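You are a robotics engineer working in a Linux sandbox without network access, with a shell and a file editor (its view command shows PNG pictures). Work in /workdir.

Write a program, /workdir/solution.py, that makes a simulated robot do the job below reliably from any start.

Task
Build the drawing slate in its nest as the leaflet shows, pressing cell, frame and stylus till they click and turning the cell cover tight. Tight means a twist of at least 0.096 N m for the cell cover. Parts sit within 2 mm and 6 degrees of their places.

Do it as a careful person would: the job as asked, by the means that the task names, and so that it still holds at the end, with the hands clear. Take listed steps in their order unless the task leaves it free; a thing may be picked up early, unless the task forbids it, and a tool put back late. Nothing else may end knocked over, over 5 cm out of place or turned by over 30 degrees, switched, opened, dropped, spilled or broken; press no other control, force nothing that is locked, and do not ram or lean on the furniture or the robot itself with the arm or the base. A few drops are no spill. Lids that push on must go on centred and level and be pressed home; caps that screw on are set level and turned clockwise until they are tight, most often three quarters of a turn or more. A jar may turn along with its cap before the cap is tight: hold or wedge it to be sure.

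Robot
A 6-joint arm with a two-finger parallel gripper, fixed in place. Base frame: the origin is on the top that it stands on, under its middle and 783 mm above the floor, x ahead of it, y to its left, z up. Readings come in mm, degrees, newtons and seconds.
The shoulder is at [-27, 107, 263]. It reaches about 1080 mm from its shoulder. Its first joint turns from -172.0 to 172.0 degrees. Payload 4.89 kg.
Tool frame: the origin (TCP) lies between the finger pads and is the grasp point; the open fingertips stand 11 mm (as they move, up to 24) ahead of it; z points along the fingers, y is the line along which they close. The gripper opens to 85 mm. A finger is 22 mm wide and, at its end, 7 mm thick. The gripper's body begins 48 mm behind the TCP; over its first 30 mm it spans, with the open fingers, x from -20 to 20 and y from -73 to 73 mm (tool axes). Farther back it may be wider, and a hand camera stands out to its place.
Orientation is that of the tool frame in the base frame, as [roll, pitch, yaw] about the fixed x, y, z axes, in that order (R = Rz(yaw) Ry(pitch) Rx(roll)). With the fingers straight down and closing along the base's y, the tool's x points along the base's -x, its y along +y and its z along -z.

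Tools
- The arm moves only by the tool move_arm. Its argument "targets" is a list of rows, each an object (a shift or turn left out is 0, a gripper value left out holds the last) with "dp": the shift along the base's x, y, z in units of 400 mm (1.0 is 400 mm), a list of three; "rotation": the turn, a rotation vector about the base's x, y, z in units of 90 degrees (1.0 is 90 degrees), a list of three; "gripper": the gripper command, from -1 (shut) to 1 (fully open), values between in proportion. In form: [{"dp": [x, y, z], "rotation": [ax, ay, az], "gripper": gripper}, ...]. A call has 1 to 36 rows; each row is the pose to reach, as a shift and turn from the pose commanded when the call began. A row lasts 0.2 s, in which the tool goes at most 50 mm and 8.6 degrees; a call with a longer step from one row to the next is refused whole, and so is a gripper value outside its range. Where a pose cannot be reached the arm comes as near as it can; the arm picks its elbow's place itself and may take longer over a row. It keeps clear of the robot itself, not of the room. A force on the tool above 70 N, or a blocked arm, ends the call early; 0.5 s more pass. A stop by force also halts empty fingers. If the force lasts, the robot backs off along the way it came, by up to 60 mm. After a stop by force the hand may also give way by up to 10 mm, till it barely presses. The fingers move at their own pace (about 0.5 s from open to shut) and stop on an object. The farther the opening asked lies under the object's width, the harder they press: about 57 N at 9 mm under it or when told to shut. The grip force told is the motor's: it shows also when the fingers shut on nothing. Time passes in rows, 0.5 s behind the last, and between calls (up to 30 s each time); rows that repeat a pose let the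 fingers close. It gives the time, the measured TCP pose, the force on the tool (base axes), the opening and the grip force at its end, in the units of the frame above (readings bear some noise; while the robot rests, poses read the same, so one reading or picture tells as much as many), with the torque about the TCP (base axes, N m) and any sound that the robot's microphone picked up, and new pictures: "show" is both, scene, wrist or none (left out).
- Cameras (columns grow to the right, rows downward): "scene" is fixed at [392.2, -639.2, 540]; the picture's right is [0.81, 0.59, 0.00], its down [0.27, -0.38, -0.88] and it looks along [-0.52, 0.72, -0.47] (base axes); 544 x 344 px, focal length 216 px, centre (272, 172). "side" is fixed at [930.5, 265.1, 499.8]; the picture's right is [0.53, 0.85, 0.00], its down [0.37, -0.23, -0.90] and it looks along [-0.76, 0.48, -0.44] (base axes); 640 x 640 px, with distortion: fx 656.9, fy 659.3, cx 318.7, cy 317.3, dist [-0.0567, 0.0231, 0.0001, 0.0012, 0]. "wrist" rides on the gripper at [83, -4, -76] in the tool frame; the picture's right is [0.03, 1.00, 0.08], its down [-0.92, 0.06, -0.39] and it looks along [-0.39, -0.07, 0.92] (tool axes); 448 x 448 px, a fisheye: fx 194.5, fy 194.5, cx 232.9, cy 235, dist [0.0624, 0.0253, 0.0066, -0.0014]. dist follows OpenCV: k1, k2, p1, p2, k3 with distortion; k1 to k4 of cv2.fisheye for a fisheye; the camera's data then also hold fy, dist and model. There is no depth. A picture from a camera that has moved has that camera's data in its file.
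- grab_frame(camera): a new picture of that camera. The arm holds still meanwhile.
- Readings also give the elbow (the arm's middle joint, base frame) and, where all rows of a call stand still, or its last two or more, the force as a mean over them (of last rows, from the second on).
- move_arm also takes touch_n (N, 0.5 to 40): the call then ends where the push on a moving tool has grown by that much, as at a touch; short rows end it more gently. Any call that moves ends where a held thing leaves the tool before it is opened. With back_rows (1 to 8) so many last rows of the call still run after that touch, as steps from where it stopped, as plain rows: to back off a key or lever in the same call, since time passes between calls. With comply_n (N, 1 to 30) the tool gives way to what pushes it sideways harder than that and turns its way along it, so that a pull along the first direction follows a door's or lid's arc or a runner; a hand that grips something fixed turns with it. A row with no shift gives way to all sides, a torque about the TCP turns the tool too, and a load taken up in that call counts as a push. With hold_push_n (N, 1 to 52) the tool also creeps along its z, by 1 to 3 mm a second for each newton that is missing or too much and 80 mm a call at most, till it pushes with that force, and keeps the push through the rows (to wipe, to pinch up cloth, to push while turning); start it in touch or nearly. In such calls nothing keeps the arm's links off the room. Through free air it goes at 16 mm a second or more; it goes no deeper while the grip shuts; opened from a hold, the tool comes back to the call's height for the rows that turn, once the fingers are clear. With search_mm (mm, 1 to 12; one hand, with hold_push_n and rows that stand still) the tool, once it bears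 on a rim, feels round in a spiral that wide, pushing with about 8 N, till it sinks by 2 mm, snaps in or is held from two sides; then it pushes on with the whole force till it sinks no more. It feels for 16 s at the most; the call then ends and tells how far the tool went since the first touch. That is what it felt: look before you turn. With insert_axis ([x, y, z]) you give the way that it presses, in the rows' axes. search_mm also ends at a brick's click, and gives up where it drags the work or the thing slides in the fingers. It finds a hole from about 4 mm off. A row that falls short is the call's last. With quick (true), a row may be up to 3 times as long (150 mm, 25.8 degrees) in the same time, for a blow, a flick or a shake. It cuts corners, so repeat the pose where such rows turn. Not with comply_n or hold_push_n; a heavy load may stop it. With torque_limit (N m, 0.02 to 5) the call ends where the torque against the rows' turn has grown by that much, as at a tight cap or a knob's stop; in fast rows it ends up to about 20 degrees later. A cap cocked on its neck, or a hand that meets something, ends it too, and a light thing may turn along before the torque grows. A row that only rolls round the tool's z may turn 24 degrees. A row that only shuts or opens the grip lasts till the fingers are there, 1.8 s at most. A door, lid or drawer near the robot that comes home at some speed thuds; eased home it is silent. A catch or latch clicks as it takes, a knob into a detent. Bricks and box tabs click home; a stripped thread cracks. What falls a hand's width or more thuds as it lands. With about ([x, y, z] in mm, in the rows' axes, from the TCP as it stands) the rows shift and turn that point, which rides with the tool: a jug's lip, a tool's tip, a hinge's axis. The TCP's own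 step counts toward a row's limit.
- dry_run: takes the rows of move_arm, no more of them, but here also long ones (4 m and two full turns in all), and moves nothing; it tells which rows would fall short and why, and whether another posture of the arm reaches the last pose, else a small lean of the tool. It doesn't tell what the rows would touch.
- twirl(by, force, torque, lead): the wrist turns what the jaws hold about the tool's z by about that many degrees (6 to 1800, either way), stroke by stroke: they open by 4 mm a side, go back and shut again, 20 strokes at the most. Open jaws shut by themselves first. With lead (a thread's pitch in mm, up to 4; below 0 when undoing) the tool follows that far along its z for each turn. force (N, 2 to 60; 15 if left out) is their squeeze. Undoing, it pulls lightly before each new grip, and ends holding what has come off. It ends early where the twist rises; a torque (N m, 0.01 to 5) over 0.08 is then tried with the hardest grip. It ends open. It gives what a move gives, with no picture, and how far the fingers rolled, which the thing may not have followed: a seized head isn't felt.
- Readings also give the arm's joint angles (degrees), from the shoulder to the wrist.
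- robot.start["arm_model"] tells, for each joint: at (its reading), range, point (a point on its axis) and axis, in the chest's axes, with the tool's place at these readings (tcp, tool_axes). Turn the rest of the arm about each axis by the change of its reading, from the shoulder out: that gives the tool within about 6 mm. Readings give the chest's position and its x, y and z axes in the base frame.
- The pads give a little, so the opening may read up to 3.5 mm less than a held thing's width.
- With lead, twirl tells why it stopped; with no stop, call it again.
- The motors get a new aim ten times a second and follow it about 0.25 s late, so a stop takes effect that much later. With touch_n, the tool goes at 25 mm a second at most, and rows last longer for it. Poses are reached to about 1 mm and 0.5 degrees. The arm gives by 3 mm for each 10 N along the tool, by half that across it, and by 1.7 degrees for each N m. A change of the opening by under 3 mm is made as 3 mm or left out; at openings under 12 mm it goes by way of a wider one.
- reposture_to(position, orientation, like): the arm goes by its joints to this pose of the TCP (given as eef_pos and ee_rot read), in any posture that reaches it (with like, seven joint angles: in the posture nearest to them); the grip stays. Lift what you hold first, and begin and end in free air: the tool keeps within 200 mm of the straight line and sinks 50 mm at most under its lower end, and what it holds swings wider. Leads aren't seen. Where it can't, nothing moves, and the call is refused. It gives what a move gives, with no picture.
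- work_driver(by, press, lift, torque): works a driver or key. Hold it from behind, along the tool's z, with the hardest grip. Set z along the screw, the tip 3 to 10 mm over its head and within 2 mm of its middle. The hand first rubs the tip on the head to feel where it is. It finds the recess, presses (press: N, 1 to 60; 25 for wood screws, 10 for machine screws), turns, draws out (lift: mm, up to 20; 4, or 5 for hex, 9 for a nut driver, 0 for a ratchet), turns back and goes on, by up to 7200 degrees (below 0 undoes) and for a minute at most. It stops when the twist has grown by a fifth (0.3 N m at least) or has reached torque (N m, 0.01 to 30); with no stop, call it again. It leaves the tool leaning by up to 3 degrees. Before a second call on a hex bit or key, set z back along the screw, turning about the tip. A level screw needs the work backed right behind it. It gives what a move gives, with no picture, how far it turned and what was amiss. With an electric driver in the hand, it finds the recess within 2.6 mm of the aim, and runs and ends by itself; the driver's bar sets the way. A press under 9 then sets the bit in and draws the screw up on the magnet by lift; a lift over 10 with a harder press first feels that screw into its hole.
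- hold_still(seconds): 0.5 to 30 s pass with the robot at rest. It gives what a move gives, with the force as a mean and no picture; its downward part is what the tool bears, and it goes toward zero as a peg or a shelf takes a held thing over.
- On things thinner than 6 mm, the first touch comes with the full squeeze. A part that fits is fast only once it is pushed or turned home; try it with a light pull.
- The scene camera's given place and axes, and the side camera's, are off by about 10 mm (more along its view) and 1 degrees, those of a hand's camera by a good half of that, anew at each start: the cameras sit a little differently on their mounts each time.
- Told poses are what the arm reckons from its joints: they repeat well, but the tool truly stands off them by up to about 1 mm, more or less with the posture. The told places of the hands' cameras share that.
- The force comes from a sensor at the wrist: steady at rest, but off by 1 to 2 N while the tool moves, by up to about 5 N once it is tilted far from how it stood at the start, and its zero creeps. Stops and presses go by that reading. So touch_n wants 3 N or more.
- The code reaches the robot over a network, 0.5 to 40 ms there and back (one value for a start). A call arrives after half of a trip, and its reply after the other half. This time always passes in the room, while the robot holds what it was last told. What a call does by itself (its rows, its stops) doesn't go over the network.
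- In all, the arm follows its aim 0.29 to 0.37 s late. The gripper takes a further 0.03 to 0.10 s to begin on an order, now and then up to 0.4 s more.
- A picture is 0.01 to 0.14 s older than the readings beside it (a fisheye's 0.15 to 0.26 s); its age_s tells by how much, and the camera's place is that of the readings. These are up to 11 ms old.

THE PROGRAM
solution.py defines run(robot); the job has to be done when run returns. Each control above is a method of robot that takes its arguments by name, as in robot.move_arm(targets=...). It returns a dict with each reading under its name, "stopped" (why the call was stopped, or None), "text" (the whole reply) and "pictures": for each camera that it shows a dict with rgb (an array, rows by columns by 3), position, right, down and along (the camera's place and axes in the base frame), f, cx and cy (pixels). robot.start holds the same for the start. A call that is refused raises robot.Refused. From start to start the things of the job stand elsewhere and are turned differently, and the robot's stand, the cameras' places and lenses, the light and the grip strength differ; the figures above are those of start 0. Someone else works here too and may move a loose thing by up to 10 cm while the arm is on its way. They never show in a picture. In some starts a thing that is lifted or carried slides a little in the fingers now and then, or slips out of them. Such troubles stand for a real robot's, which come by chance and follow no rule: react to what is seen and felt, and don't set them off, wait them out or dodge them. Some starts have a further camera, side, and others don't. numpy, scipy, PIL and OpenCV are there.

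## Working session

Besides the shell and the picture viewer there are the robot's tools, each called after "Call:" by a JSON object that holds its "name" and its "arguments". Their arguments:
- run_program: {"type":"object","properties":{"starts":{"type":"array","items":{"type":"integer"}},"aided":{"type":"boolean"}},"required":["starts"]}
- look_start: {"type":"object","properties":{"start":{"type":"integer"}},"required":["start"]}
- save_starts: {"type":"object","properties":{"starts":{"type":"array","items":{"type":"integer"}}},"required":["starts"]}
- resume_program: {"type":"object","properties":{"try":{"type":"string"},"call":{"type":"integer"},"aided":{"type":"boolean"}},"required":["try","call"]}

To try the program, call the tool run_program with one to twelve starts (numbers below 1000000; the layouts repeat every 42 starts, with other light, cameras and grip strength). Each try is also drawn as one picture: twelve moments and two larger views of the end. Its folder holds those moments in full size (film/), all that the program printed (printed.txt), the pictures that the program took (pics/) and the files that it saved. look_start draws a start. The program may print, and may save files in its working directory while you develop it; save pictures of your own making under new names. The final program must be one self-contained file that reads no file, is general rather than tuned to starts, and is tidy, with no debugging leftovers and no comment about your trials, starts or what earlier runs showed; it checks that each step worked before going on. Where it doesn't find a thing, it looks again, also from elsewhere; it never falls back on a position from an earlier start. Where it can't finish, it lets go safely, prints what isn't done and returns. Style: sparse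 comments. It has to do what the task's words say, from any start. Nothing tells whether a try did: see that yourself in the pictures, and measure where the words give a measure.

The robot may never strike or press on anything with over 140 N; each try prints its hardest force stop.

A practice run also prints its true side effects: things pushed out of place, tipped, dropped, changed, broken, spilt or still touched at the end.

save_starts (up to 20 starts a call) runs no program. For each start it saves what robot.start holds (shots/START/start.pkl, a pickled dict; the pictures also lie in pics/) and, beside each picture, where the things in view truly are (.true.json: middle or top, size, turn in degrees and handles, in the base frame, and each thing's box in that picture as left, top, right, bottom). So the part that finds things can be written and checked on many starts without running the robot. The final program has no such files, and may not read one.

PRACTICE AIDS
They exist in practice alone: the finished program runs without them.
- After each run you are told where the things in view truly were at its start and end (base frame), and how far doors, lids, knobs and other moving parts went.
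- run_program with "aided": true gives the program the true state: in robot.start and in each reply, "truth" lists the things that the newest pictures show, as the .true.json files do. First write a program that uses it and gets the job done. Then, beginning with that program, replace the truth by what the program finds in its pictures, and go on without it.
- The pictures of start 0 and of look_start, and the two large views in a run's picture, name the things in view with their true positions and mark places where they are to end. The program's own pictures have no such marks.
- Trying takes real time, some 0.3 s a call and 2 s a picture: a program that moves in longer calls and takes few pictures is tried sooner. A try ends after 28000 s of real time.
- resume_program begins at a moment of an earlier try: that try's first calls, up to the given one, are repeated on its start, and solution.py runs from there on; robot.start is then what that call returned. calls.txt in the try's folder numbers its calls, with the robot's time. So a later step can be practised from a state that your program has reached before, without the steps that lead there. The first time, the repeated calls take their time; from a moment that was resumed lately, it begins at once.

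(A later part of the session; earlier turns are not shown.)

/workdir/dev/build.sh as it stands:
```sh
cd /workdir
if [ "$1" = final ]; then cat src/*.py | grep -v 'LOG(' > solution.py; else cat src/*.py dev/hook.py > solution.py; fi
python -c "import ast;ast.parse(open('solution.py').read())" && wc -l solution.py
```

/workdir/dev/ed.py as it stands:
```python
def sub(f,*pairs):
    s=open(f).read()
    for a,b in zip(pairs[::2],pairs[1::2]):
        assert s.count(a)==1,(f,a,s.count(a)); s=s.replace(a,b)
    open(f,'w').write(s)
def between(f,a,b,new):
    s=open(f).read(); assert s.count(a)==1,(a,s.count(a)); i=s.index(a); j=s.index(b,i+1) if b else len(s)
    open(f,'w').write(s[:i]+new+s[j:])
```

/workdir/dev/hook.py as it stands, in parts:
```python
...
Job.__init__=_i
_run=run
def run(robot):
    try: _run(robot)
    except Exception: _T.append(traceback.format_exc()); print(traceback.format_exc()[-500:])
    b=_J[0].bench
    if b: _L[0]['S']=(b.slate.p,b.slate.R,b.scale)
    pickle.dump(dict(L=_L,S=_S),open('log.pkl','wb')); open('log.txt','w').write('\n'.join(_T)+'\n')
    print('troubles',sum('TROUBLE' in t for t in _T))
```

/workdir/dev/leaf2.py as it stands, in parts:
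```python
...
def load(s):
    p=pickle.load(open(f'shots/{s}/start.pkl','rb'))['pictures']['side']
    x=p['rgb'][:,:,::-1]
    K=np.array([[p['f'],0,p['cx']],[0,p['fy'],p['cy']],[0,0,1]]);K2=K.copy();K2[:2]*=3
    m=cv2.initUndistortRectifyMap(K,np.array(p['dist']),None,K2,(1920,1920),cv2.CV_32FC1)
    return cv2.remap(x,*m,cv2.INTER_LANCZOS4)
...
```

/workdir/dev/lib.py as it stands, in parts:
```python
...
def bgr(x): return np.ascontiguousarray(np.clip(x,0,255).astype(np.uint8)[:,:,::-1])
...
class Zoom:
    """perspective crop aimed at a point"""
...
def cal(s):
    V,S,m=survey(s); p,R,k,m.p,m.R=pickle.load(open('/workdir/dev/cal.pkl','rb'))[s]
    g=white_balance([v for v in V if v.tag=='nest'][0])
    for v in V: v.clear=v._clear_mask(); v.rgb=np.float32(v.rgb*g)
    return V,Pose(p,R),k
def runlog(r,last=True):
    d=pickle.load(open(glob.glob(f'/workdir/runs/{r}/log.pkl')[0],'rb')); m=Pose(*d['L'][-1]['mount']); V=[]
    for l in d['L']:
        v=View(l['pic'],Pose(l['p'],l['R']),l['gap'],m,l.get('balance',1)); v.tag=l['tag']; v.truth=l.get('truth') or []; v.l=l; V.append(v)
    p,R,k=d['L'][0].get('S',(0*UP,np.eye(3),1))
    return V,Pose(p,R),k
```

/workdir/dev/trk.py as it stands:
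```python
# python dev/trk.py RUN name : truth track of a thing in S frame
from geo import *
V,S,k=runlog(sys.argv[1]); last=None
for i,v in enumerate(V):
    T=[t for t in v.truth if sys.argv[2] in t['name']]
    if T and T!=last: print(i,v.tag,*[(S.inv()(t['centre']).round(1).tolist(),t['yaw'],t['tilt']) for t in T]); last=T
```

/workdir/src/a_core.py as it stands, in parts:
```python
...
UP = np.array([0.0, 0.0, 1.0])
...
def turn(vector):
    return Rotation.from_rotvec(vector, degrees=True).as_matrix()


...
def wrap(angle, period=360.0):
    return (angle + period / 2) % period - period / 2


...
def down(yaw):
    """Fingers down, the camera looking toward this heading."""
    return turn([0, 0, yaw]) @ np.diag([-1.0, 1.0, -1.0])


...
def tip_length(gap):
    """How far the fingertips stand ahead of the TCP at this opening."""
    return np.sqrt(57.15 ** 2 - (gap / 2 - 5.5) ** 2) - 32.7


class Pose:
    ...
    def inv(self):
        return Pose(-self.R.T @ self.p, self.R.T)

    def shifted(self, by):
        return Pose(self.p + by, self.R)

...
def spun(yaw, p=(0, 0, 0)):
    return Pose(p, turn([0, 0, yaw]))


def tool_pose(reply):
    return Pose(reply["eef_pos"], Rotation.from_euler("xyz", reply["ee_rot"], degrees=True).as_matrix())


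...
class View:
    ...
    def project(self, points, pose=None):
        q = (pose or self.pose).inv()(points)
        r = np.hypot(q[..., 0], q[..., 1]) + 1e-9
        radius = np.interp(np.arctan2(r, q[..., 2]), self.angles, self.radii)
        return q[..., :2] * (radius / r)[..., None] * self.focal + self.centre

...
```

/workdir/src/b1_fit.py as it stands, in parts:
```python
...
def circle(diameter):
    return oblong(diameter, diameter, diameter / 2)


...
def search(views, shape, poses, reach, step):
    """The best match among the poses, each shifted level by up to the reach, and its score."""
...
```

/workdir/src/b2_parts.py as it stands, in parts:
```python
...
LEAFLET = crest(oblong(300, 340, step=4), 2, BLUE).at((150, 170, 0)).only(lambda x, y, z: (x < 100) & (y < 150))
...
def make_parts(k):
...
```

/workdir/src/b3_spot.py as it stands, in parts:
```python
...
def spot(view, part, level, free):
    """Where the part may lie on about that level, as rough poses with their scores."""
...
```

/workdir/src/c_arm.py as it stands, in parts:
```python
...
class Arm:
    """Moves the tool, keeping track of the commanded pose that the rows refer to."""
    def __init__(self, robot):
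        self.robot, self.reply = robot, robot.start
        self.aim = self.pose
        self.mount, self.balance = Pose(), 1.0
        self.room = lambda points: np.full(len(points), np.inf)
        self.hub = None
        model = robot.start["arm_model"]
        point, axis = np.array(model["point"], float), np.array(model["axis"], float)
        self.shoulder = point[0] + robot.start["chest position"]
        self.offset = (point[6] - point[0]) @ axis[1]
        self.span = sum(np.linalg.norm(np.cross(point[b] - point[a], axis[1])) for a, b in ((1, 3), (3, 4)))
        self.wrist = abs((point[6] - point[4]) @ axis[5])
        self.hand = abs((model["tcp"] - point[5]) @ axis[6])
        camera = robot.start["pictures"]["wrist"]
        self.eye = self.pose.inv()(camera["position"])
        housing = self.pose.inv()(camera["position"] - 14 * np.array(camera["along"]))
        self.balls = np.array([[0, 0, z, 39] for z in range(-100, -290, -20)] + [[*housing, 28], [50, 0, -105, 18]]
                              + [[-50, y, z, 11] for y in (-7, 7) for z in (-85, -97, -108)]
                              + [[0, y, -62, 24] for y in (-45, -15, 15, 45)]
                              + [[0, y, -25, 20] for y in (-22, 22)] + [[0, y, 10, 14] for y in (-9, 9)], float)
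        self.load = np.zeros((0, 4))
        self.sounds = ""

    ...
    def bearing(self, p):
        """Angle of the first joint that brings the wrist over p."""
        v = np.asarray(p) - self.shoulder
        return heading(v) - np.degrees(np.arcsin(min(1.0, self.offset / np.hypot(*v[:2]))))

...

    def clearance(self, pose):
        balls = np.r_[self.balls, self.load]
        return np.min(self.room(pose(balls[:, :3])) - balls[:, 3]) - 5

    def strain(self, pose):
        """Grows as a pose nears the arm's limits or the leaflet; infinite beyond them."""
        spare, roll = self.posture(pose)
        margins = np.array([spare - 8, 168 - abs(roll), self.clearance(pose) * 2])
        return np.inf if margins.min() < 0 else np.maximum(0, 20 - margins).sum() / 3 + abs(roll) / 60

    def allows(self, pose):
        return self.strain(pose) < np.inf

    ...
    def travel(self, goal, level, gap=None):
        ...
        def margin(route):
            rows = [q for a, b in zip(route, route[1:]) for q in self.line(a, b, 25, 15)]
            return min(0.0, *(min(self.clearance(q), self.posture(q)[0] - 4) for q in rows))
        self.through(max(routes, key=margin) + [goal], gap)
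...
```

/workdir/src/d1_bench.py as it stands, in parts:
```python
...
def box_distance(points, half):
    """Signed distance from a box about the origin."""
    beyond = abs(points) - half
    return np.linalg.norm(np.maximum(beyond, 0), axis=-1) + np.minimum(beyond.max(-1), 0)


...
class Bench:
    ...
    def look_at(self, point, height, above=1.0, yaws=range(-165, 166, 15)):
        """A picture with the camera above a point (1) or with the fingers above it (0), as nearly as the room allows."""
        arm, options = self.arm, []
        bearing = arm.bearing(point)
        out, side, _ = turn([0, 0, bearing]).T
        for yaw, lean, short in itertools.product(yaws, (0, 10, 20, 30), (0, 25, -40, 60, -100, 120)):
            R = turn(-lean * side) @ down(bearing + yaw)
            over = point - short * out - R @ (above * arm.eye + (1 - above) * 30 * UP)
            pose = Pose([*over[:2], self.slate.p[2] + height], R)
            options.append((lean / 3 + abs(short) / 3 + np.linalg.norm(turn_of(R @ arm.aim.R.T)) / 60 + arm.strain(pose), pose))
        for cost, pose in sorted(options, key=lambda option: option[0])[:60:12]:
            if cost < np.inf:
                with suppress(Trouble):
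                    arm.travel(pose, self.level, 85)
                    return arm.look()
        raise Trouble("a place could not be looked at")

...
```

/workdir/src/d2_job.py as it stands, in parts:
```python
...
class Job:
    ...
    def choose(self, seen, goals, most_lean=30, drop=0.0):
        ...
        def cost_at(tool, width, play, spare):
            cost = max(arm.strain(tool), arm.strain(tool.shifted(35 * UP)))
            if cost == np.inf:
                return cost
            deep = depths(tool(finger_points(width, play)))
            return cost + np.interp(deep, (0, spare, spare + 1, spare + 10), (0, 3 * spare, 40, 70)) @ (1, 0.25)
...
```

View /workdir/v/a.png

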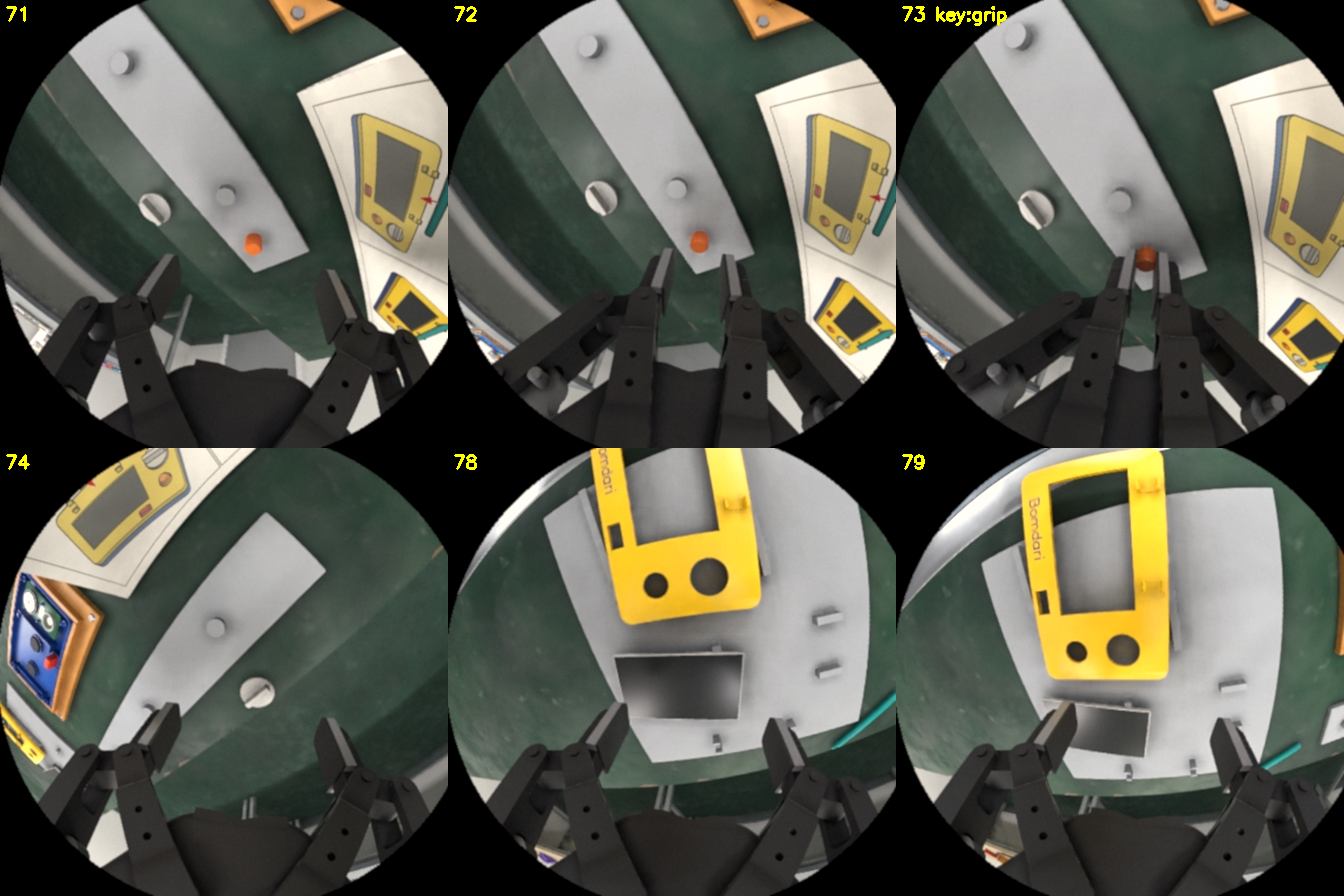

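```bash
cd /workdir && grep '#5[0-9] \|#6[0-3] ' runs/025_start1/log.txt | grep 'inspect\|choose\|HEI' | cut -c1-120; cat > dev/t.py <<'E'
from geo import *
V,S,k=runlog('025_start1')
print([i for i,v in enumerate(V) if any('leaflet' in t['name'] for t in v.truth)])
print([t for t in V[1].truth if 'leaflet' in t['name']])
corner,sc=search(V[1:15], LEAFLET, [S @ spun(a, (118, -85, -8)) for a in range(-8, 9, 2)], 30, 2)
print(S.inv()(corner.p),corner.yaw,S.yaw,sc)
tl=(corner @ Pose(R=turn([-28, 0, 0])))
class R: start=pickle.load(open('shots/1/start.pkl','rb'))
arm=Arm(R); arm.room=lambda p: box_distance(tl.inv()(p) - [230, 2, 160], [230, 5, 165]); print(arm.hand,arm.wrist)
for i in list(range(48,62))+list(range(82,92)): print(i,S.inv()(V[i].tool.p).round(),round(wrap(V[i].tool.yaw+180-S.yaw)),round(180-V[i].tool.tilt),arm.clearance(V[i].tool).round(1))
ims=[]
for i in (1,6,8,13,14,59):
    im=bgr(V[i].rgb); pts=np.r_[np.linspace([0,0,0],[0,0,300],60),np.linspace([0,0,0],[400,0,0],60)]
    for p in V[i].project(tl(pts)): cv2.circle(im,tuple(map(int,p)),1,(0,0,255),-1)
    ims.append(im)
cv2.imwrite('v/a.png',np.vstack([np.hstack(ims[:3]),np.hstack(ims[3:6])]))
E
python dev/t.py
```

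```text
  360 #50 inspect cell [50.08 15.05 9.14] -16.95 0.00 [0.95 0.51] False | err [ 0.28 -0.74 0.37] 0.00 tilt 0
  365 #52 inspect slider [-128.58 -111.96 -7.37] -140.26 0.00 [0.89 0.77] False | err [-0.13 -0.36 0.15] 0.75 tilt 0
  365 #52 choose 1.01 6.53 [ 0. 0. 33.74] lean 0.00 yaw 0.00
  411 #57 inspect slider [ 14.81 -35.53 2.05] 0.86 0.00 [0.87 0.53] False | err [-0.36 -0.46 -0.31] 0.87 tilt 0
  417 #59 inspect key [ 59.05 -87.6 -7.08] -76.94 0.00 [0.89 0.8 ] False | err [ 0.31 -0.06 -0.5 ] 0.00 tilt 0
  417 #59 choose 3.00 13.07 [ 0. 0. 29.11] lean 0.00 yaw -44.03
[1, 2, 3, 5, 6, 7, 12, 13, 14, 15, 16, 17, 18, 20, 22, 24, 25, 26, 27, 28, 29, 30, 31, 32, 37, 38, 39, 40, 41, 42, 43, 44, 45, 46, 47, 48, 49, 50, 51, 55, 56, 57, 58, 59, 60, 61, 62, 63, 64, 69, 70, 71, 72, 73, 79, 80, 82, 83, 84, 85, 86, 87, 88, 89, 90, 91, 97, 99, 101]
[{'name': 'slate leaflet', 'centre': [216.0, 1079.0, 129.0], 'size': [438.0, 201.0, 277.0], 'yaw': 77.0, 'tilt': 0, 'foot_top_z': [-9.0, 267.0]}]
[109.6  -93.09  -7.99] 77.00809463503505 77.00809463503505 0.6679256264712587
241.95783 99.90214000000005
48 [50. 15. 50.] -78 0 14.7
49 [ 31. -66.  49.] -107 0 25.2
50 [50. 15. 50.] -62 0 14.5
51 [ -83. -181.   48.] -60 0 159.9
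52 [-129. -112.   48.] -60 0 176.4
53 [-129. -112.   44.] 40 0 187.0
54 [-129. -112.   27.] 39 0 185.0
55 [ 14. -35.  54.] 0 0 30.7
56 [  53. -107.   48.] -67 0 22.6
57 [ 15. -36.  49.] -52 0 32.1
58 [ 122. -125.   48.] -39 0 20.5
59 [ 58. -86.  49.] -10 0 15.3
60 [ 59. -88.  41.] -2 0 19.9
61 [ 59. -88.  22.] -2 0 20.6
82 [ 0.  0. 79.] 11 0 43.2
83 [ 117. -197.   51.] -3 0 76.7
84 [  37. -203.   51.] -18 0 98.5
85 [  37. -203.   39.] -7 0 96.2
86 [  37. -203.   17.] -7 0 88.0
87 [50. 14. 52.] -60 0 12.9
88 [ 32. -66.  51.] -107 0 25.4
89 [49. 15. 52.] -77 0 13.8
90 [ 32. -66.  51.] -108 0 25.5
91 [50. 14. 51.] -78 0 12.8
```

View /workdir/v/a.png

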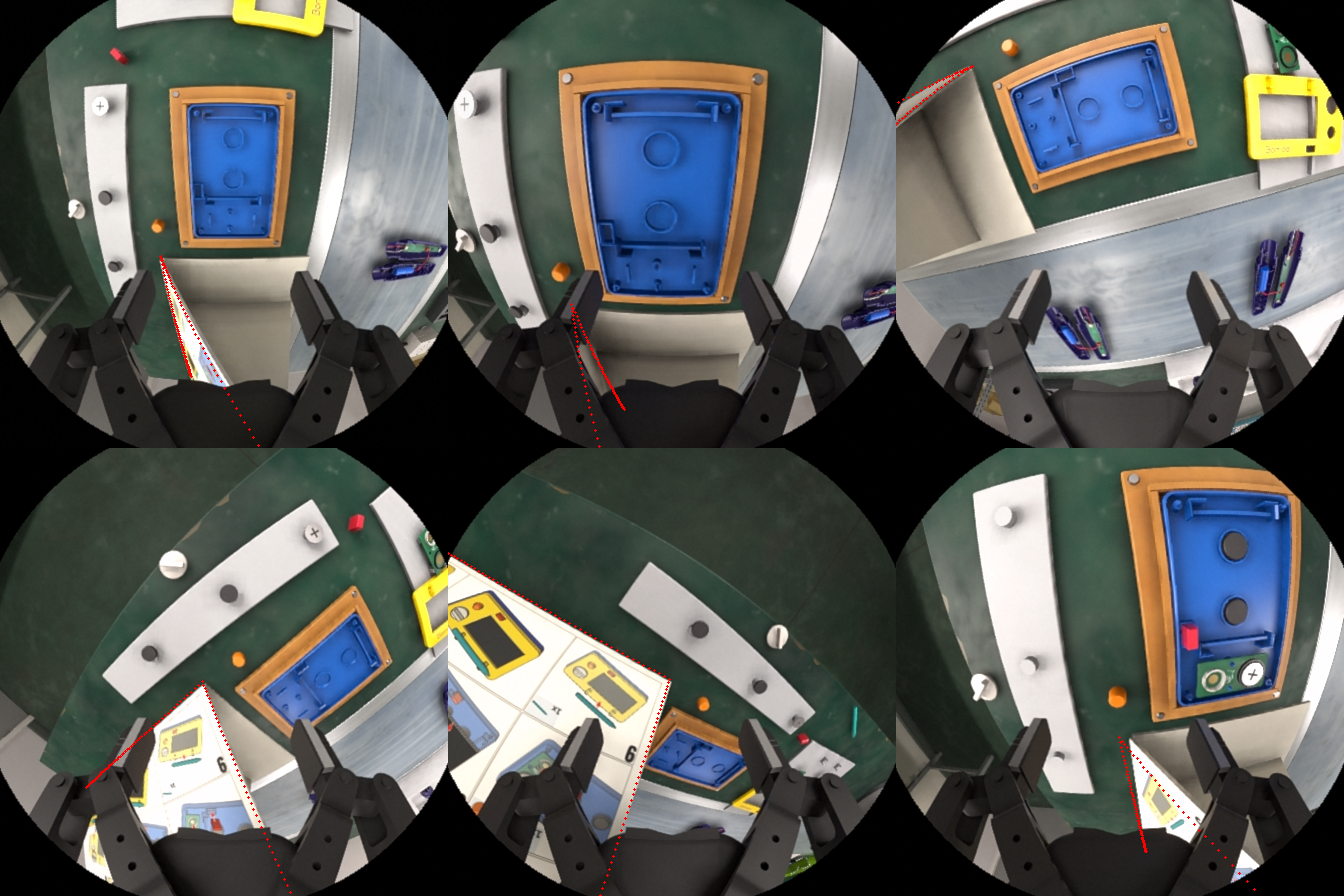

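```bash
cd /workdir && cat > dev/e.py <<'E'
from ed import *
sub('src/c_arm.py','''                              + [[0, y, -62, 24] for y in (-45, -15, 15, 45)]
                              + [[0, y, -25, 20] for y in (-22, 22)] + [[0, y, 10, 14] for y in (-9, 9)], float)
''','''                              + [[0, y, -62, 24] for y in (-15, 15)], float)
''','''    def clearance(self, pose):
        balls = np.r_[self.balls, self.load]
''','''    def clearance(self, pose, gap):
        finger = np.linspace([0, 42 + gap / 10, -62, 23], [0, gap / 2 + 3, tip_length(gap) - 7, 13], 5)
        balls = np.r_[self.balls, self.load, finger, finger * [1, -1, 1, 1]]
''','def strain(self, pose):','def strain(self, pose, gap=0.0):','self.clearance(pose) * 2','self.clearance(pose, gap) * 2',
'''    def allows(self, pose):
        return self.strain(pose) < np.inf''','''    def allows(self, pose, gap=0.0):
        return self.strain(pose, gap) < np.inf''','min(self.clearance(q), ','min(self.clearance(q, max(gap or 0, self.gap)), ')
sub('src/d1_bench.py','arm.strain(pose), pose))','arm.strain(pose, 85), pose))')
sub('src/d2_job.py','cost = max(arm.strain(tool), arm.strain(tool.shifted(35 * UP)))','cost = max(arm.strain(tool.shifted(rise * UP), width + 4 * play) for rise in (0, 35))')
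s=open('dev/hook.py').read()
s=s.replace("_run=run\n",'''_C=[]
class _Spy:
    def __init__(s,r): s.r=r
    def __getattr__(s,n): return getattr(s.r,n)
    def move_arm(s,**k):
        r=s.r.move_arm(**k); T=k.pop('targets')
        _C.append(dict({n:r.get(n) for n in ('time','eef_pos','ee_rot','ft_force','moment','finger_gap','grasp_force','stopped','heard','text')},n=len(T),last=T[-1],opt=k))
        return r
_run=run
''').replace("try: _run(robot)","try: _run(_Spy(robot))").replace("dict(L=_L,S=_S)","dict(L=_L,S=_S,C=_C)")
open('dev/hook.py','w').write(s)
E
python dev/e.py
cat > dev/calls.py <<'E'
# python dev/calls.py RUN t0 t1
from geo import *
V,S,k=runlog(sys.argv[1])
for c in pickle.load(open(f'runs/{sys.argv[1]}/log.pkl','rb'))['C']:
    if float(sys.argv[2])<=c['time']<=float(sys.argv[3]):
        q=tool_pose(c); g=c['last'].get('gripper')
        print(c['time'],'n',c['n'],'tip',S.inv()(q([0,0,tip_length(c['finger_gap'])])).round(1).tolist(),'yaw',round(wrap(q.yaw+180-S.yaw)),'F',c['ft_force'],'Mz',c['moment'][2],'gap',c['finger_gap'],'' if g is None else round((g+1)*42.5,1),c['grasp_force'],c['opt'] or '',(c['stopped'] or '')[:60],c['heard'] or '')
E
cat > dev/t.py <<'E'
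from geo import *
from multiprocessing import Pool
def one(s):
    cv2.setNumThreads(1)
    V,S,k=cal(s)
    corner,sc=search([v for v in V if ':' not in v.tag][1:], LEAFLET, [S @ spun(a, (118, -85, -8)) for a in range(-8, 9, 2)], 30, 2)
    return s,(S.p,S.R,k,corner.p,corner.R)
if __name__=='__main__':
    pickle.dump(dict(Pool(2).map(one,range(36))),open('dev/leaf.pkl','wb'))
E
python dev/t.py
cat >> dev/geo.py <<'E'
def fake(s):
    p,R,k,cp,cR=pickle.load(open('/workdir/dev/leaf.pkl','rb'))[s]; S=Pose(p,R); tl=(Pose(cp,cR)@Pose(R=turn([-28,0,0]))).inv()
    class Rb: start=pickle.load(open(f'/workdir/shots/{s}/start.pkl','rb'))
    arm=Arm(Rb); arm.room=lambda p: box_distance(tl(p) - [230, 2, 160], [230, 5, 165]); arm.corner=S.inv()(cp)
    return arm,S,k
E
cat > dev/t.py <<'E'
from geo import *
for s in range(36):
    arm,S,k=fake(s); g=S(np.array([53,15.5,14.1+8])*k); o=[]
    for lean in (0,3,6):
        R=down(arm.bearing(g))@turn([0,lean,0]); hold=Pose(-R[:,2]*24.4,R)
        ok=[arm.allows(spun(y,g)@hold,30) and arm.allows(spun(y,g+10*UP)@hold,30) for y in range(150,-151,-3)]
        runs=[(len(l),150-3*l[0][0]) for a,r in itertools.groupby(enumerate(ok),lambda x:x[1]) if a for l in [list(r)]]
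        n,a=max(runs,default=(0,0)); o.append((3*n-3,a))
    print(s,arm.corner[:2].round(),round(k,2),o)
E
python dev/t.py
```

```text
0 [111. -92.] 1.0 [(51, -21), (42, 144), (45, 144)]
1 [109. -91.] 0.94 [(54, -39), (42, 123), (42, 120)]
2 [113. -89.] 1.03 [(51, -33), (48, 138), (51, 138)]
3 [119. -76.] 0.93 [(159, 99), (57, 6), (42, -3)]
4 [ 98. -67.] 0.97 [(21, 144), (27, 144), (33, 144)]
5 [120. -83.] 1.02 [(72, -18), (51, 135), (51, 132)]
6 [111. -95.] 0.93 [(57, -9), (45, -15), (48, 150)]
7 [101. -96.] 0.94 [(39, -51), (42, 126), (45, 123)]
8 [112. -85.] 0.97 [(51, -30), (36, 129), (39, 129)]
9 [120. -89.] 1.05 [(72, -21), (54, 135), (60, 135)]
10 [112. -82.] 0.93 [(147, 63), (54, 144), (57, 144)]
11 [122. -72.] 1.03 [(153, 69), (57, 147), (60, 147)]
12 [105. -91.] 1.06 [(30, -33), (30, 141), (36, 141)]
13 [117. -86.] 0.94 [(159, 63), (57, -30), (60, 135)]
14 [123. -77.] 1.06 [(159, 69), (57, -27), (57, 138)]
15 [118. -89.] 0.99 [(78, 9), (54, -9), (48, 150)]
16 [104. -83.] 1.05 [(24, 126), (27, 123), (33, 123)]
17 [111. -92.] 0.99 [(51, -36), (39, 126), (45, 126)]
18 [101. -94.] 0.96 [(36, 126), (42, 126), (48, 126)]
19 [112. -88.] 0.93 [(63, -33), (45, 126), (48, 123)]
20 [138. -71.] 0.96 [(273, 150), (273, 150), (273, 150)]
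21 [114. -74.] 0.98 [(42, -30), (42, 144), (48, 144)]
22 [134. -95.] 0.94 [(285, 135), (288, 138), (291, 141)]
23 [116. -87.] 1.04 [(54, -36), (48, 135), (54, 135)]
24 [103. -95.] 0.97 [(36, -45), (30, 123), (33, 120)]
25 [119. -64.] 0.92 [(165, 108), (69, 18), (48, -66)]
26 [127. -67.] 1.01 [(288, 138), (285, 138), (66, 141)]
27 [114. -92.] 1.05 [(63, -3), (48, -12), (45, 150)]
28 [ 125. -102.] 0.98 [(294, 150), (138, -3), (123, -15)]
29 [114. -69.] 1.06 [(36, -33), (36, 141), (42, 141)]
30 [104. -84.] 0.94 [(30, 135), (33, 132), (36, 132)]
31 [112. -90.] 0.95 [(57, -3), (42, -12), (42, 150)]
32 [114. -91.] 0.94 [(75, -24), (57, -36), (51, 123)]
33 [110. -92.] 0.96 [(57, -36), (45, 126), (48, 126)]
34 [115. -72.] 0.99 [(51, -21), (42, 144), (48, 144)]
35 [112. -70.] 0.94 [(138, 66), (48, 150), (51, 150)]
```

```bash
cd /workdir && sed -i 's/for lean in (0,3,6)/for lean in (-3,-6,-9,-12,-16,-20)/' dev/t.py && python dev/t.py
```

```text
0 [111. -92.] 1.0 [(72, -6), (156, 75), (162, 78), (162, 81), (168, 87), (174, 90)]
1 [109. -91.] 0.94 [(150, 51), (156, 54), (168, 60), (165, 63), (168, 66), (174, 69)]
2 [113. -89.] 1.03 [(75, -15), (153, 60), (162, 63), (165, 69), (168, 72), (174, 75)]
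3 [119. -76.] 0.93 [(165, 102), (177, 108), (180, 108), (186, 111), (192, 114), (189, 114)]
4 [ 98. -67.] 0.97 [(24, -39), (36, -33), (126, 51), (135, 54), (150, 60), (159, 63)]
5 [120. -83.] 1.02 [(159, 63), (165, 66), (177, 72), (183, 75), (180, 75), (183, 78)]
6 [111. -95.] 0.93 [(81, 9), (165, 87), (162, 90), (162, 93), (168, 99), (177, 102)]
7 [101. -96.] 0.94 [(51, -45), (75, -27), (144, 48), (147, 54), (153, 57), (165, 63)]
8 [112. -85.] 0.97 [(144, 57), (153, 63), (162, 66), (168, 69), (171, 75), (177, 78)]
9 [120. -89.] 1.05 [(162, 63), (171, 66), (177, 69), (180, 72), (177, 75), (183, 78)]
10 [112. -82.] 0.93 [(156, 66), (165, 72), (174, 75), (180, 78), (183, 81), (183, 81)]
11 [122. -72.] 1.03 [(162, 72), (171, 78), (174, 78), (183, 81), (180, 84), (177, 84)]
12 [105. -91.] 1.06 [(42, -27), (54, -21), (135, 66), (141, 72), (144, 75), (156, 81)]
13 [117. -86.] 0.94 [(168, 69), (177, 72), (183, 75), (186, 78), (186, 81), (186, 81)]
14 [123. -77.] 1.06 [(168, 72), (174, 75), (180, 78), (186, 81), (192, 81), (192, 84)]
15 [118. -89.] 0.99 [(165, 90), (174, 96), (183, 99), (183, 102), (183, 105), (186, 105)]
16 [104. -83.] 1.05 [(33, -51), (45, -45), (69, -24), (138, 48), (141, 51), (153, 57)]
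17 [111. -92.] 0.99 [(72, -21), (156, 57), (165, 63), (162, 66), (165, 69), (171, 72)]
18 [101. -94.] 0.96 [(48, -48), (63, -39), (141, 45), (141, 48), (150, 54), (159, 57)]
19 [112. -88.] 0.93 [(153, 54), (162, 57), (171, 60), (174, 63), (177, 69), (177, 69)]
20 [138. -71.] 0.96 [(276, 150), (279, 150), (279, 150), (279, 150), (243, 150), (237, 150)]
21 [114. -74.] 0.98 [(135, 57), (144, 60), (150, 63), (162, 69), (171, 72), (174, 75)]
22 [134. -95.] 0.94 [(285, 135), (285, 135), (282, 132), (264, 132), (252, 132), (252, 132)]
23 [116. -87.] 1.04 [(147, 54), (156, 57), (168, 63), (171, 66), (171, 69), (177, 72)]
24 [103. -95.] 0.97 [(48, -39), (66, -27), (144, 57), (144, 60), (150, 63), (162, 69)]
25 [119. -64.] 0.92 [(177, 114), (180, 114), (183, 114), (183, 114), (189, 114), (195, 117)]
26 [127. -67.] 1.01 [(291, 141), (198, 93), (192, 90), (195, 90), (198, 90), (198, 90)]
27 [114. -92.] 1.05 [(153, 84), (165, 90), (171, 93), (171, 96), (174, 99), (180, 102)]
28 [ 125. -102.] 0.98 [(294, 150), (297, 150), (246, 150), (237, 150), (237, 150), (237, 147)]
29 [114. -69.] 1.06 [(126, 51), (138, 57), (144, 60), (156, 66), (165, 69), (174, 72)]
30 [104. -84.] 0.94 [(39, -42), (54, -30), (141, 51), (144, 57), (147, 60), (159, 66)]
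31 [112. -90.] 0.95 [(153, 87), (162, 90), (168, 93), (171, 99), (171, 102), (180, 105)]
32 [114. -91.] 0.94 [(168, 63), (174, 66), (183, 69), (180, 72), (180, 75), (186, 78)]
33 [110. -92.] 0.96 [(150, 51), (159, 57), (168, 60), (165, 63), (168, 66), (174, 69)]
34 [115. -72.] 0.99 [(141, 63), (150, 66), (156, 69), (165, 72), (177, 78), (183, 81)]
35 [112. -70.] 0.94 [(147, 69), (156, 75), (165, 78), (171, 81), (180, 84), (186, 87)]
```

```bash
cd /workdir; cat > dev/t.py <<'E'
from geo import *
V,S,k=runlog('025_start3'); P=make_parts(k)
free=lambda *a: True
ims=[]
for i in (42,44,45):
    print(i,[(round(s,2),S.inv()(p.p).round()) for s,p in spot(V[i],P['board'],S.p[2]+6.6,free)])
    ims.append(Zoom(V[i],S([50,0,6]),100,448).im)
for i in (25,26,27): ims.append(Zoom(V[i],S([-52.6,-152,6]),60,448).im)
cv2.imwrite('v/a.png',np.vstack([np.hstack(ims[:3]),np.hstack(ims[3:6])]))
E
python dev/t.py; grep ' 16[4-9]\.\| 17[0-1]\.' runs/025_start3/calls.txt
```

```text
42 [(0.49, array([50., -0.,  7.]))]
44 []
45 [(0.48, array([50., -0.,  7.]))]
91 164.4 s move_arm
92 166.0 s move_arm
93 167.8 s move_arm
94 169.9 s move_arm
95 169.9 s grab_frame
96 171.7 s move_arm
```

View /workdir/v/a.png

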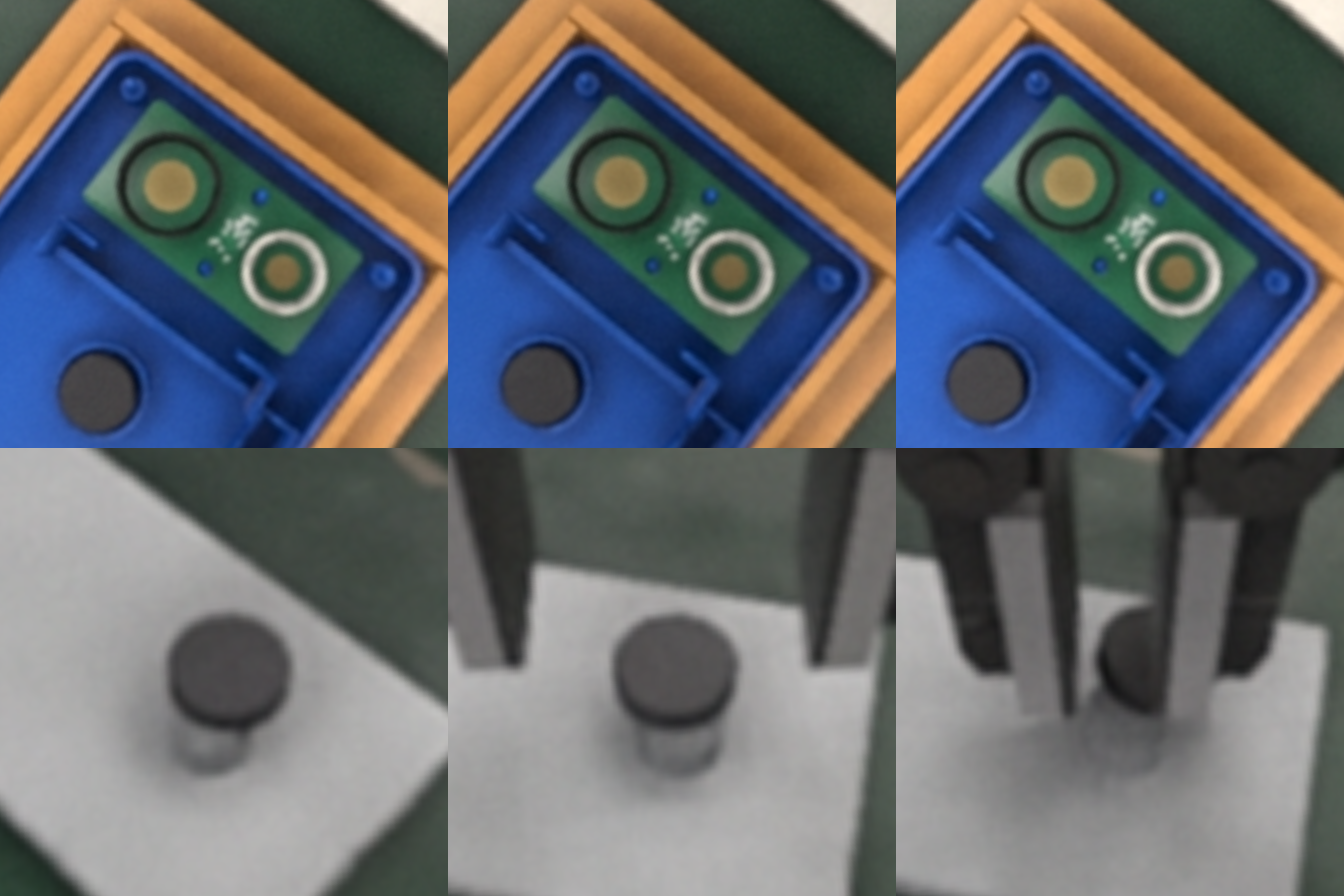

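```bash
cd /workdir && cat > solution.py <<'E'
import numpy as np
def run(robot):
    w=16.7; z0=robot.start['eef_pos'][2]
    def mv(dz=0,g=None,n=3):
        rows=[dict(dp=[0,0,dz/400],**({} if x is None else {'gripper':x/42.5-1})) for x in (g if isinstance(g,list) else [g]*n)]
        return robot.move_arm(targets=rows)
    def st(t,r): print(t,round(r['time']),'z',round(r['eef_pos'][2]-z0,1),'F',r['ft_force'],'gap',r['finger_gap'],r['grasp_force'],(r['stopped'] or '')[:40])
    mv(-2)
    for i in range(7):
        mv(3); r=mv(-3+(.5 if i else 0)); print('at',round(r['eef_pos'][2]-z0,1))
        for g in ([w+2]*3+[w-2]*3,[w-6]*3):
            r=mv(0,g); st(len(g),r)
            if r['finger_gap']<w-1.5: return
            mv(0,w+8)
E
```

```text
(no output)
```

Call:
{"name": "resume_program", "arguments": {"try": "025_start3", "call": 93, "aided": true}}

```text
start 3: the program ran to its end; ended at 209 s after 28 calls; force stops 0; side effects: slate magnet is still touched; picture: runs/026_start3/film.png
truly, at the start (base frame, mm): round magnet middle [777.0, -63.0, 14.0], turned 24.0 degrees; round magnet middle [948.0, 52.0, 14.0], turned 41.0 degrees; slate circuit board middle [622.0, -76.0, 15.0], turned -144.0 degrees; erase key middle [983.0, 69.0, 11.0], turned -82.0 degrees; lock slider middle [661.0, 24.0, 8.0], turned -137.0 degrees; screen panel middle [522.0, -133.0, 15.0], turned -167.0 degrees; coin cell middle [859.0, -6.0, 13.0], turned 14.0 degrees; slate frame middle [499.0, -13.0, 19.0], turned -71.0 degrees; cell cover middle [958.0, -7.0, 6.0], turned -149.0 degrees; stylus middle [712.0, -140.0, 3.0], turned 62.0 degrees; slate parts board middle [548.0, -79.0, 8.0], turned 27.0 degrees; slate back middle [744.0,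 95.0, 13.0], turned 31.0 degrees; small parts board middle [880.0, 10.0, 6.0], turned 33.0 degrees; battery middle [449.0, 237.0, 9.0], turned -145.0 degrees
truly, at the end (base frame, mm): round magnet middle [777.0, -63.0, 15.0], turned 26.0 degrees; round magnet middle [712.0, 76.0, 12.0], turned 88.0 degrees; slate circuit board middle [622.0, -76.0, 15.0], turned -144.0 degrees; erase key middle [983.0, 69.0, 11.0], turned -82.0 degrees; lock slider middle [661.0, 24.0, 8.0], turned -137.0 degrees; screen panel middle [522.0, -133.0, 15.0], turned -167.0 degrees; coin cell middle [859.0, -6.0, 13.0], turned 14.0 degrees; slate frame middle [499.0, -13.0, 19.0], turned -71.0 degrees; cell cover middle [958.0, -7.0, 6.0], turned -149.0 degrees; stylus middle [712.0, -140.0, 3.0], turned 62.0 degrees; small parts board middle [880.0, 10.0, 6.0], turned 33.0 degrees; slate back middle [744.0, 95.0, 13.0], turned 31.0 degrees; slate parts board middle [548.0, -79.0, 8.0], turned 27.0 degrees; slate leaflet middle [1016.0, 278.0, 131.0], turned 30.0 degrees; battery middle [449.0, 237.0, 9.0], turned -145.0 degrees
at -2.1
6 174 z -2.1 F [0.5, 0.4, 0.7] gap 16.7 15.9 
3 176 z -2.1 F [0.1, 0.3, 0.6] gap 16.7 33.9 
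at -1.5
6 183 z -1.6 F [0.3, 0.3, 0.3] gap 16.7 15.5 
3 185 z -1.6 F [0.4, 0.2, 0.1] gap 16.7 34.3 
at -0.7
6 192 z -0.7 F [0.5, 0.3, 0.2] gap 16.7 15.7 
3 194 z -0.7 F [0.6, 0.3, 0.2] gap 16.7 34.6 
at -0.1
6 200 z -0.1 F [0.2, 0.2, -0.2] gap 16.7 15.6 
3 203 z -0.1 F [0.3, 0.5, -0.1] gap 16.7 35.0 
at -0.4
6 209 z 2.4 F [0.4, 0.6, 5.0] gap 14.3 3.0
```

```bash
cd /workdir && cat > solution.py <<'E'
import numpy as np
def run(robot):
    w=16.7; z0=robot.start['eef_pos'][2]
    def mv(dz=0,g=None,n=3):
        rows=[dict(dp=[0,0,dz/400],**({} if x is None else {'gripper':x/42.5-1})) for x in (g if isinstance(g,list) else [g]*n)]
        return robot.move_arm(targets=rows)
    def st(t,r): print(t,round(r['time']),'z',round(r['eef_pos'][2]-z0,1),'F',r['ft_force'],'gap',r['finger_gap'],r['grasp_force'],(r['stopped'] or '')[:40])
    mv(-3); bad=0
    for j in range(5):
        mv(3); r=mv(-3+(1 if j else 0)); print('at',round(r['eef_pos'][2]-z0,1))
        for i in range(24):
            r=mv(0,[[w+2]*3+[w-2]*3,[w-6]*3][i%2])
            if r['finger_gap']<w-1: st(i,r); bad+=1
            mv(0,w+8)
            if bad>5: return
E
```

```text
(no output)
```

Call:
{"name": "resume_program", "arguments": {"try": "025_start3", "call": 93, "aided": true}}

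```text
start 3: the program ran to its end; ended at 377 s after 133 calls; force stops 0; side effects: none; picture: runs/027_start3/film.png
truly, at the start (base frame, mm): round magnet middle [777.0, -63.0, 14.0], turned 24.0 degrees; round magnet middle [948.0, 52.0, 14.0], turned 41.0 degrees; slate circuit board middle [622.0, -76.0, 15.0], turned -144.0 degrees; erase key middle [983.0, 69.0, 11.0], turned -82.0 degrees; lock slider middle [661.0, 24.0, 8.0], turned -137.0 degrees; screen panel middle [522.0, -133.0, 15.0], turned -167.0 degrees; coin cell middle [859.0, -6.0, 13.0], turned 14.0 degrees; slate frame middle [499.0, -13.0, 19.0], turned -71.0 degrees; cell cover middle [958.0, -7.0, 6.0], turned -149.0 degrees; stylus middle [712.0, -140.0, 3.0], turned 62.0 degrees; slate parts board middle [548.0, -79.0, 8.0], turned 27.0 degrees; slate back middle [744.0, 95.0, 13.0], turned 31.0 degrees; small parts board middle [880.0, 10.0, 6.0], turned 33.0 degrees; battery middle [449.0, 237.0, 9.0], turned -145.0 degrees
truly, at the end (base frame, mm): round magnet middle [784.0, -68.0, 8.0], turned -10.0 degrees; round magnet middle [712.0, 76.0, 12.0], turned 88.0 degrees; slate circuit board middle [622.0, -76.0, 15.0], turned -144.0 degrees; erase key middle [982.0, 69.0, 11.0], turned -82.0 degrees; lock slider middle [661.0, 24.0, 8.0], turned -137.0 degrees; screen panel middle [522.0, -133.0, 15.0], turned -167.0 degrees; coin cell middle [858.0, -6.0, 13.0], turned 13.0 degrees; slate frame middle [499.0, -13.0, 19.0], turned -71.0 degrees; cell cover middle [958.0, -7.0, 6.0], turned -149.0 degrees; stylus middle [712.0, -140.0, 3.0], turned 62.0 degrees; small parts board middle [879.0, 9.0, 6.0], turned 33.0 degrees; slate back middle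 [744.0, 95.0, 13.0], turned 31.0 degrees; slate parts board middle [548.0, -79.0, 8.0], turned 27.0 degrees; slate leaflet middle [1016.0, 278.0, 131.0], turned 30.0 degrees; battery middle [449.0, 237.0, 9.0], turned -145.0 degrees
at -2.9
at -1.7
at -0.2
9 359 z 0.1 F [1.6, 2.4, 1.1] gap 10.8 1.5 
10 363 z -1.1 F [0.1, 0.9, -0.2] gap 14.9 0.0 
11 366 z -1.2 F [0.1, 0.9, -0.3] gap 10.8 0.1 
12 369 z -1.3 F [0.0, 0.8, -0.2] gap 14.9 0.1 
13 372 z -1.4 F [0.0, 0.7, -0.3] gap 10.8 0.1 
14 375 z -0.6 F [0.3, 0.7, -0.3] gap 14.9 0.0
```

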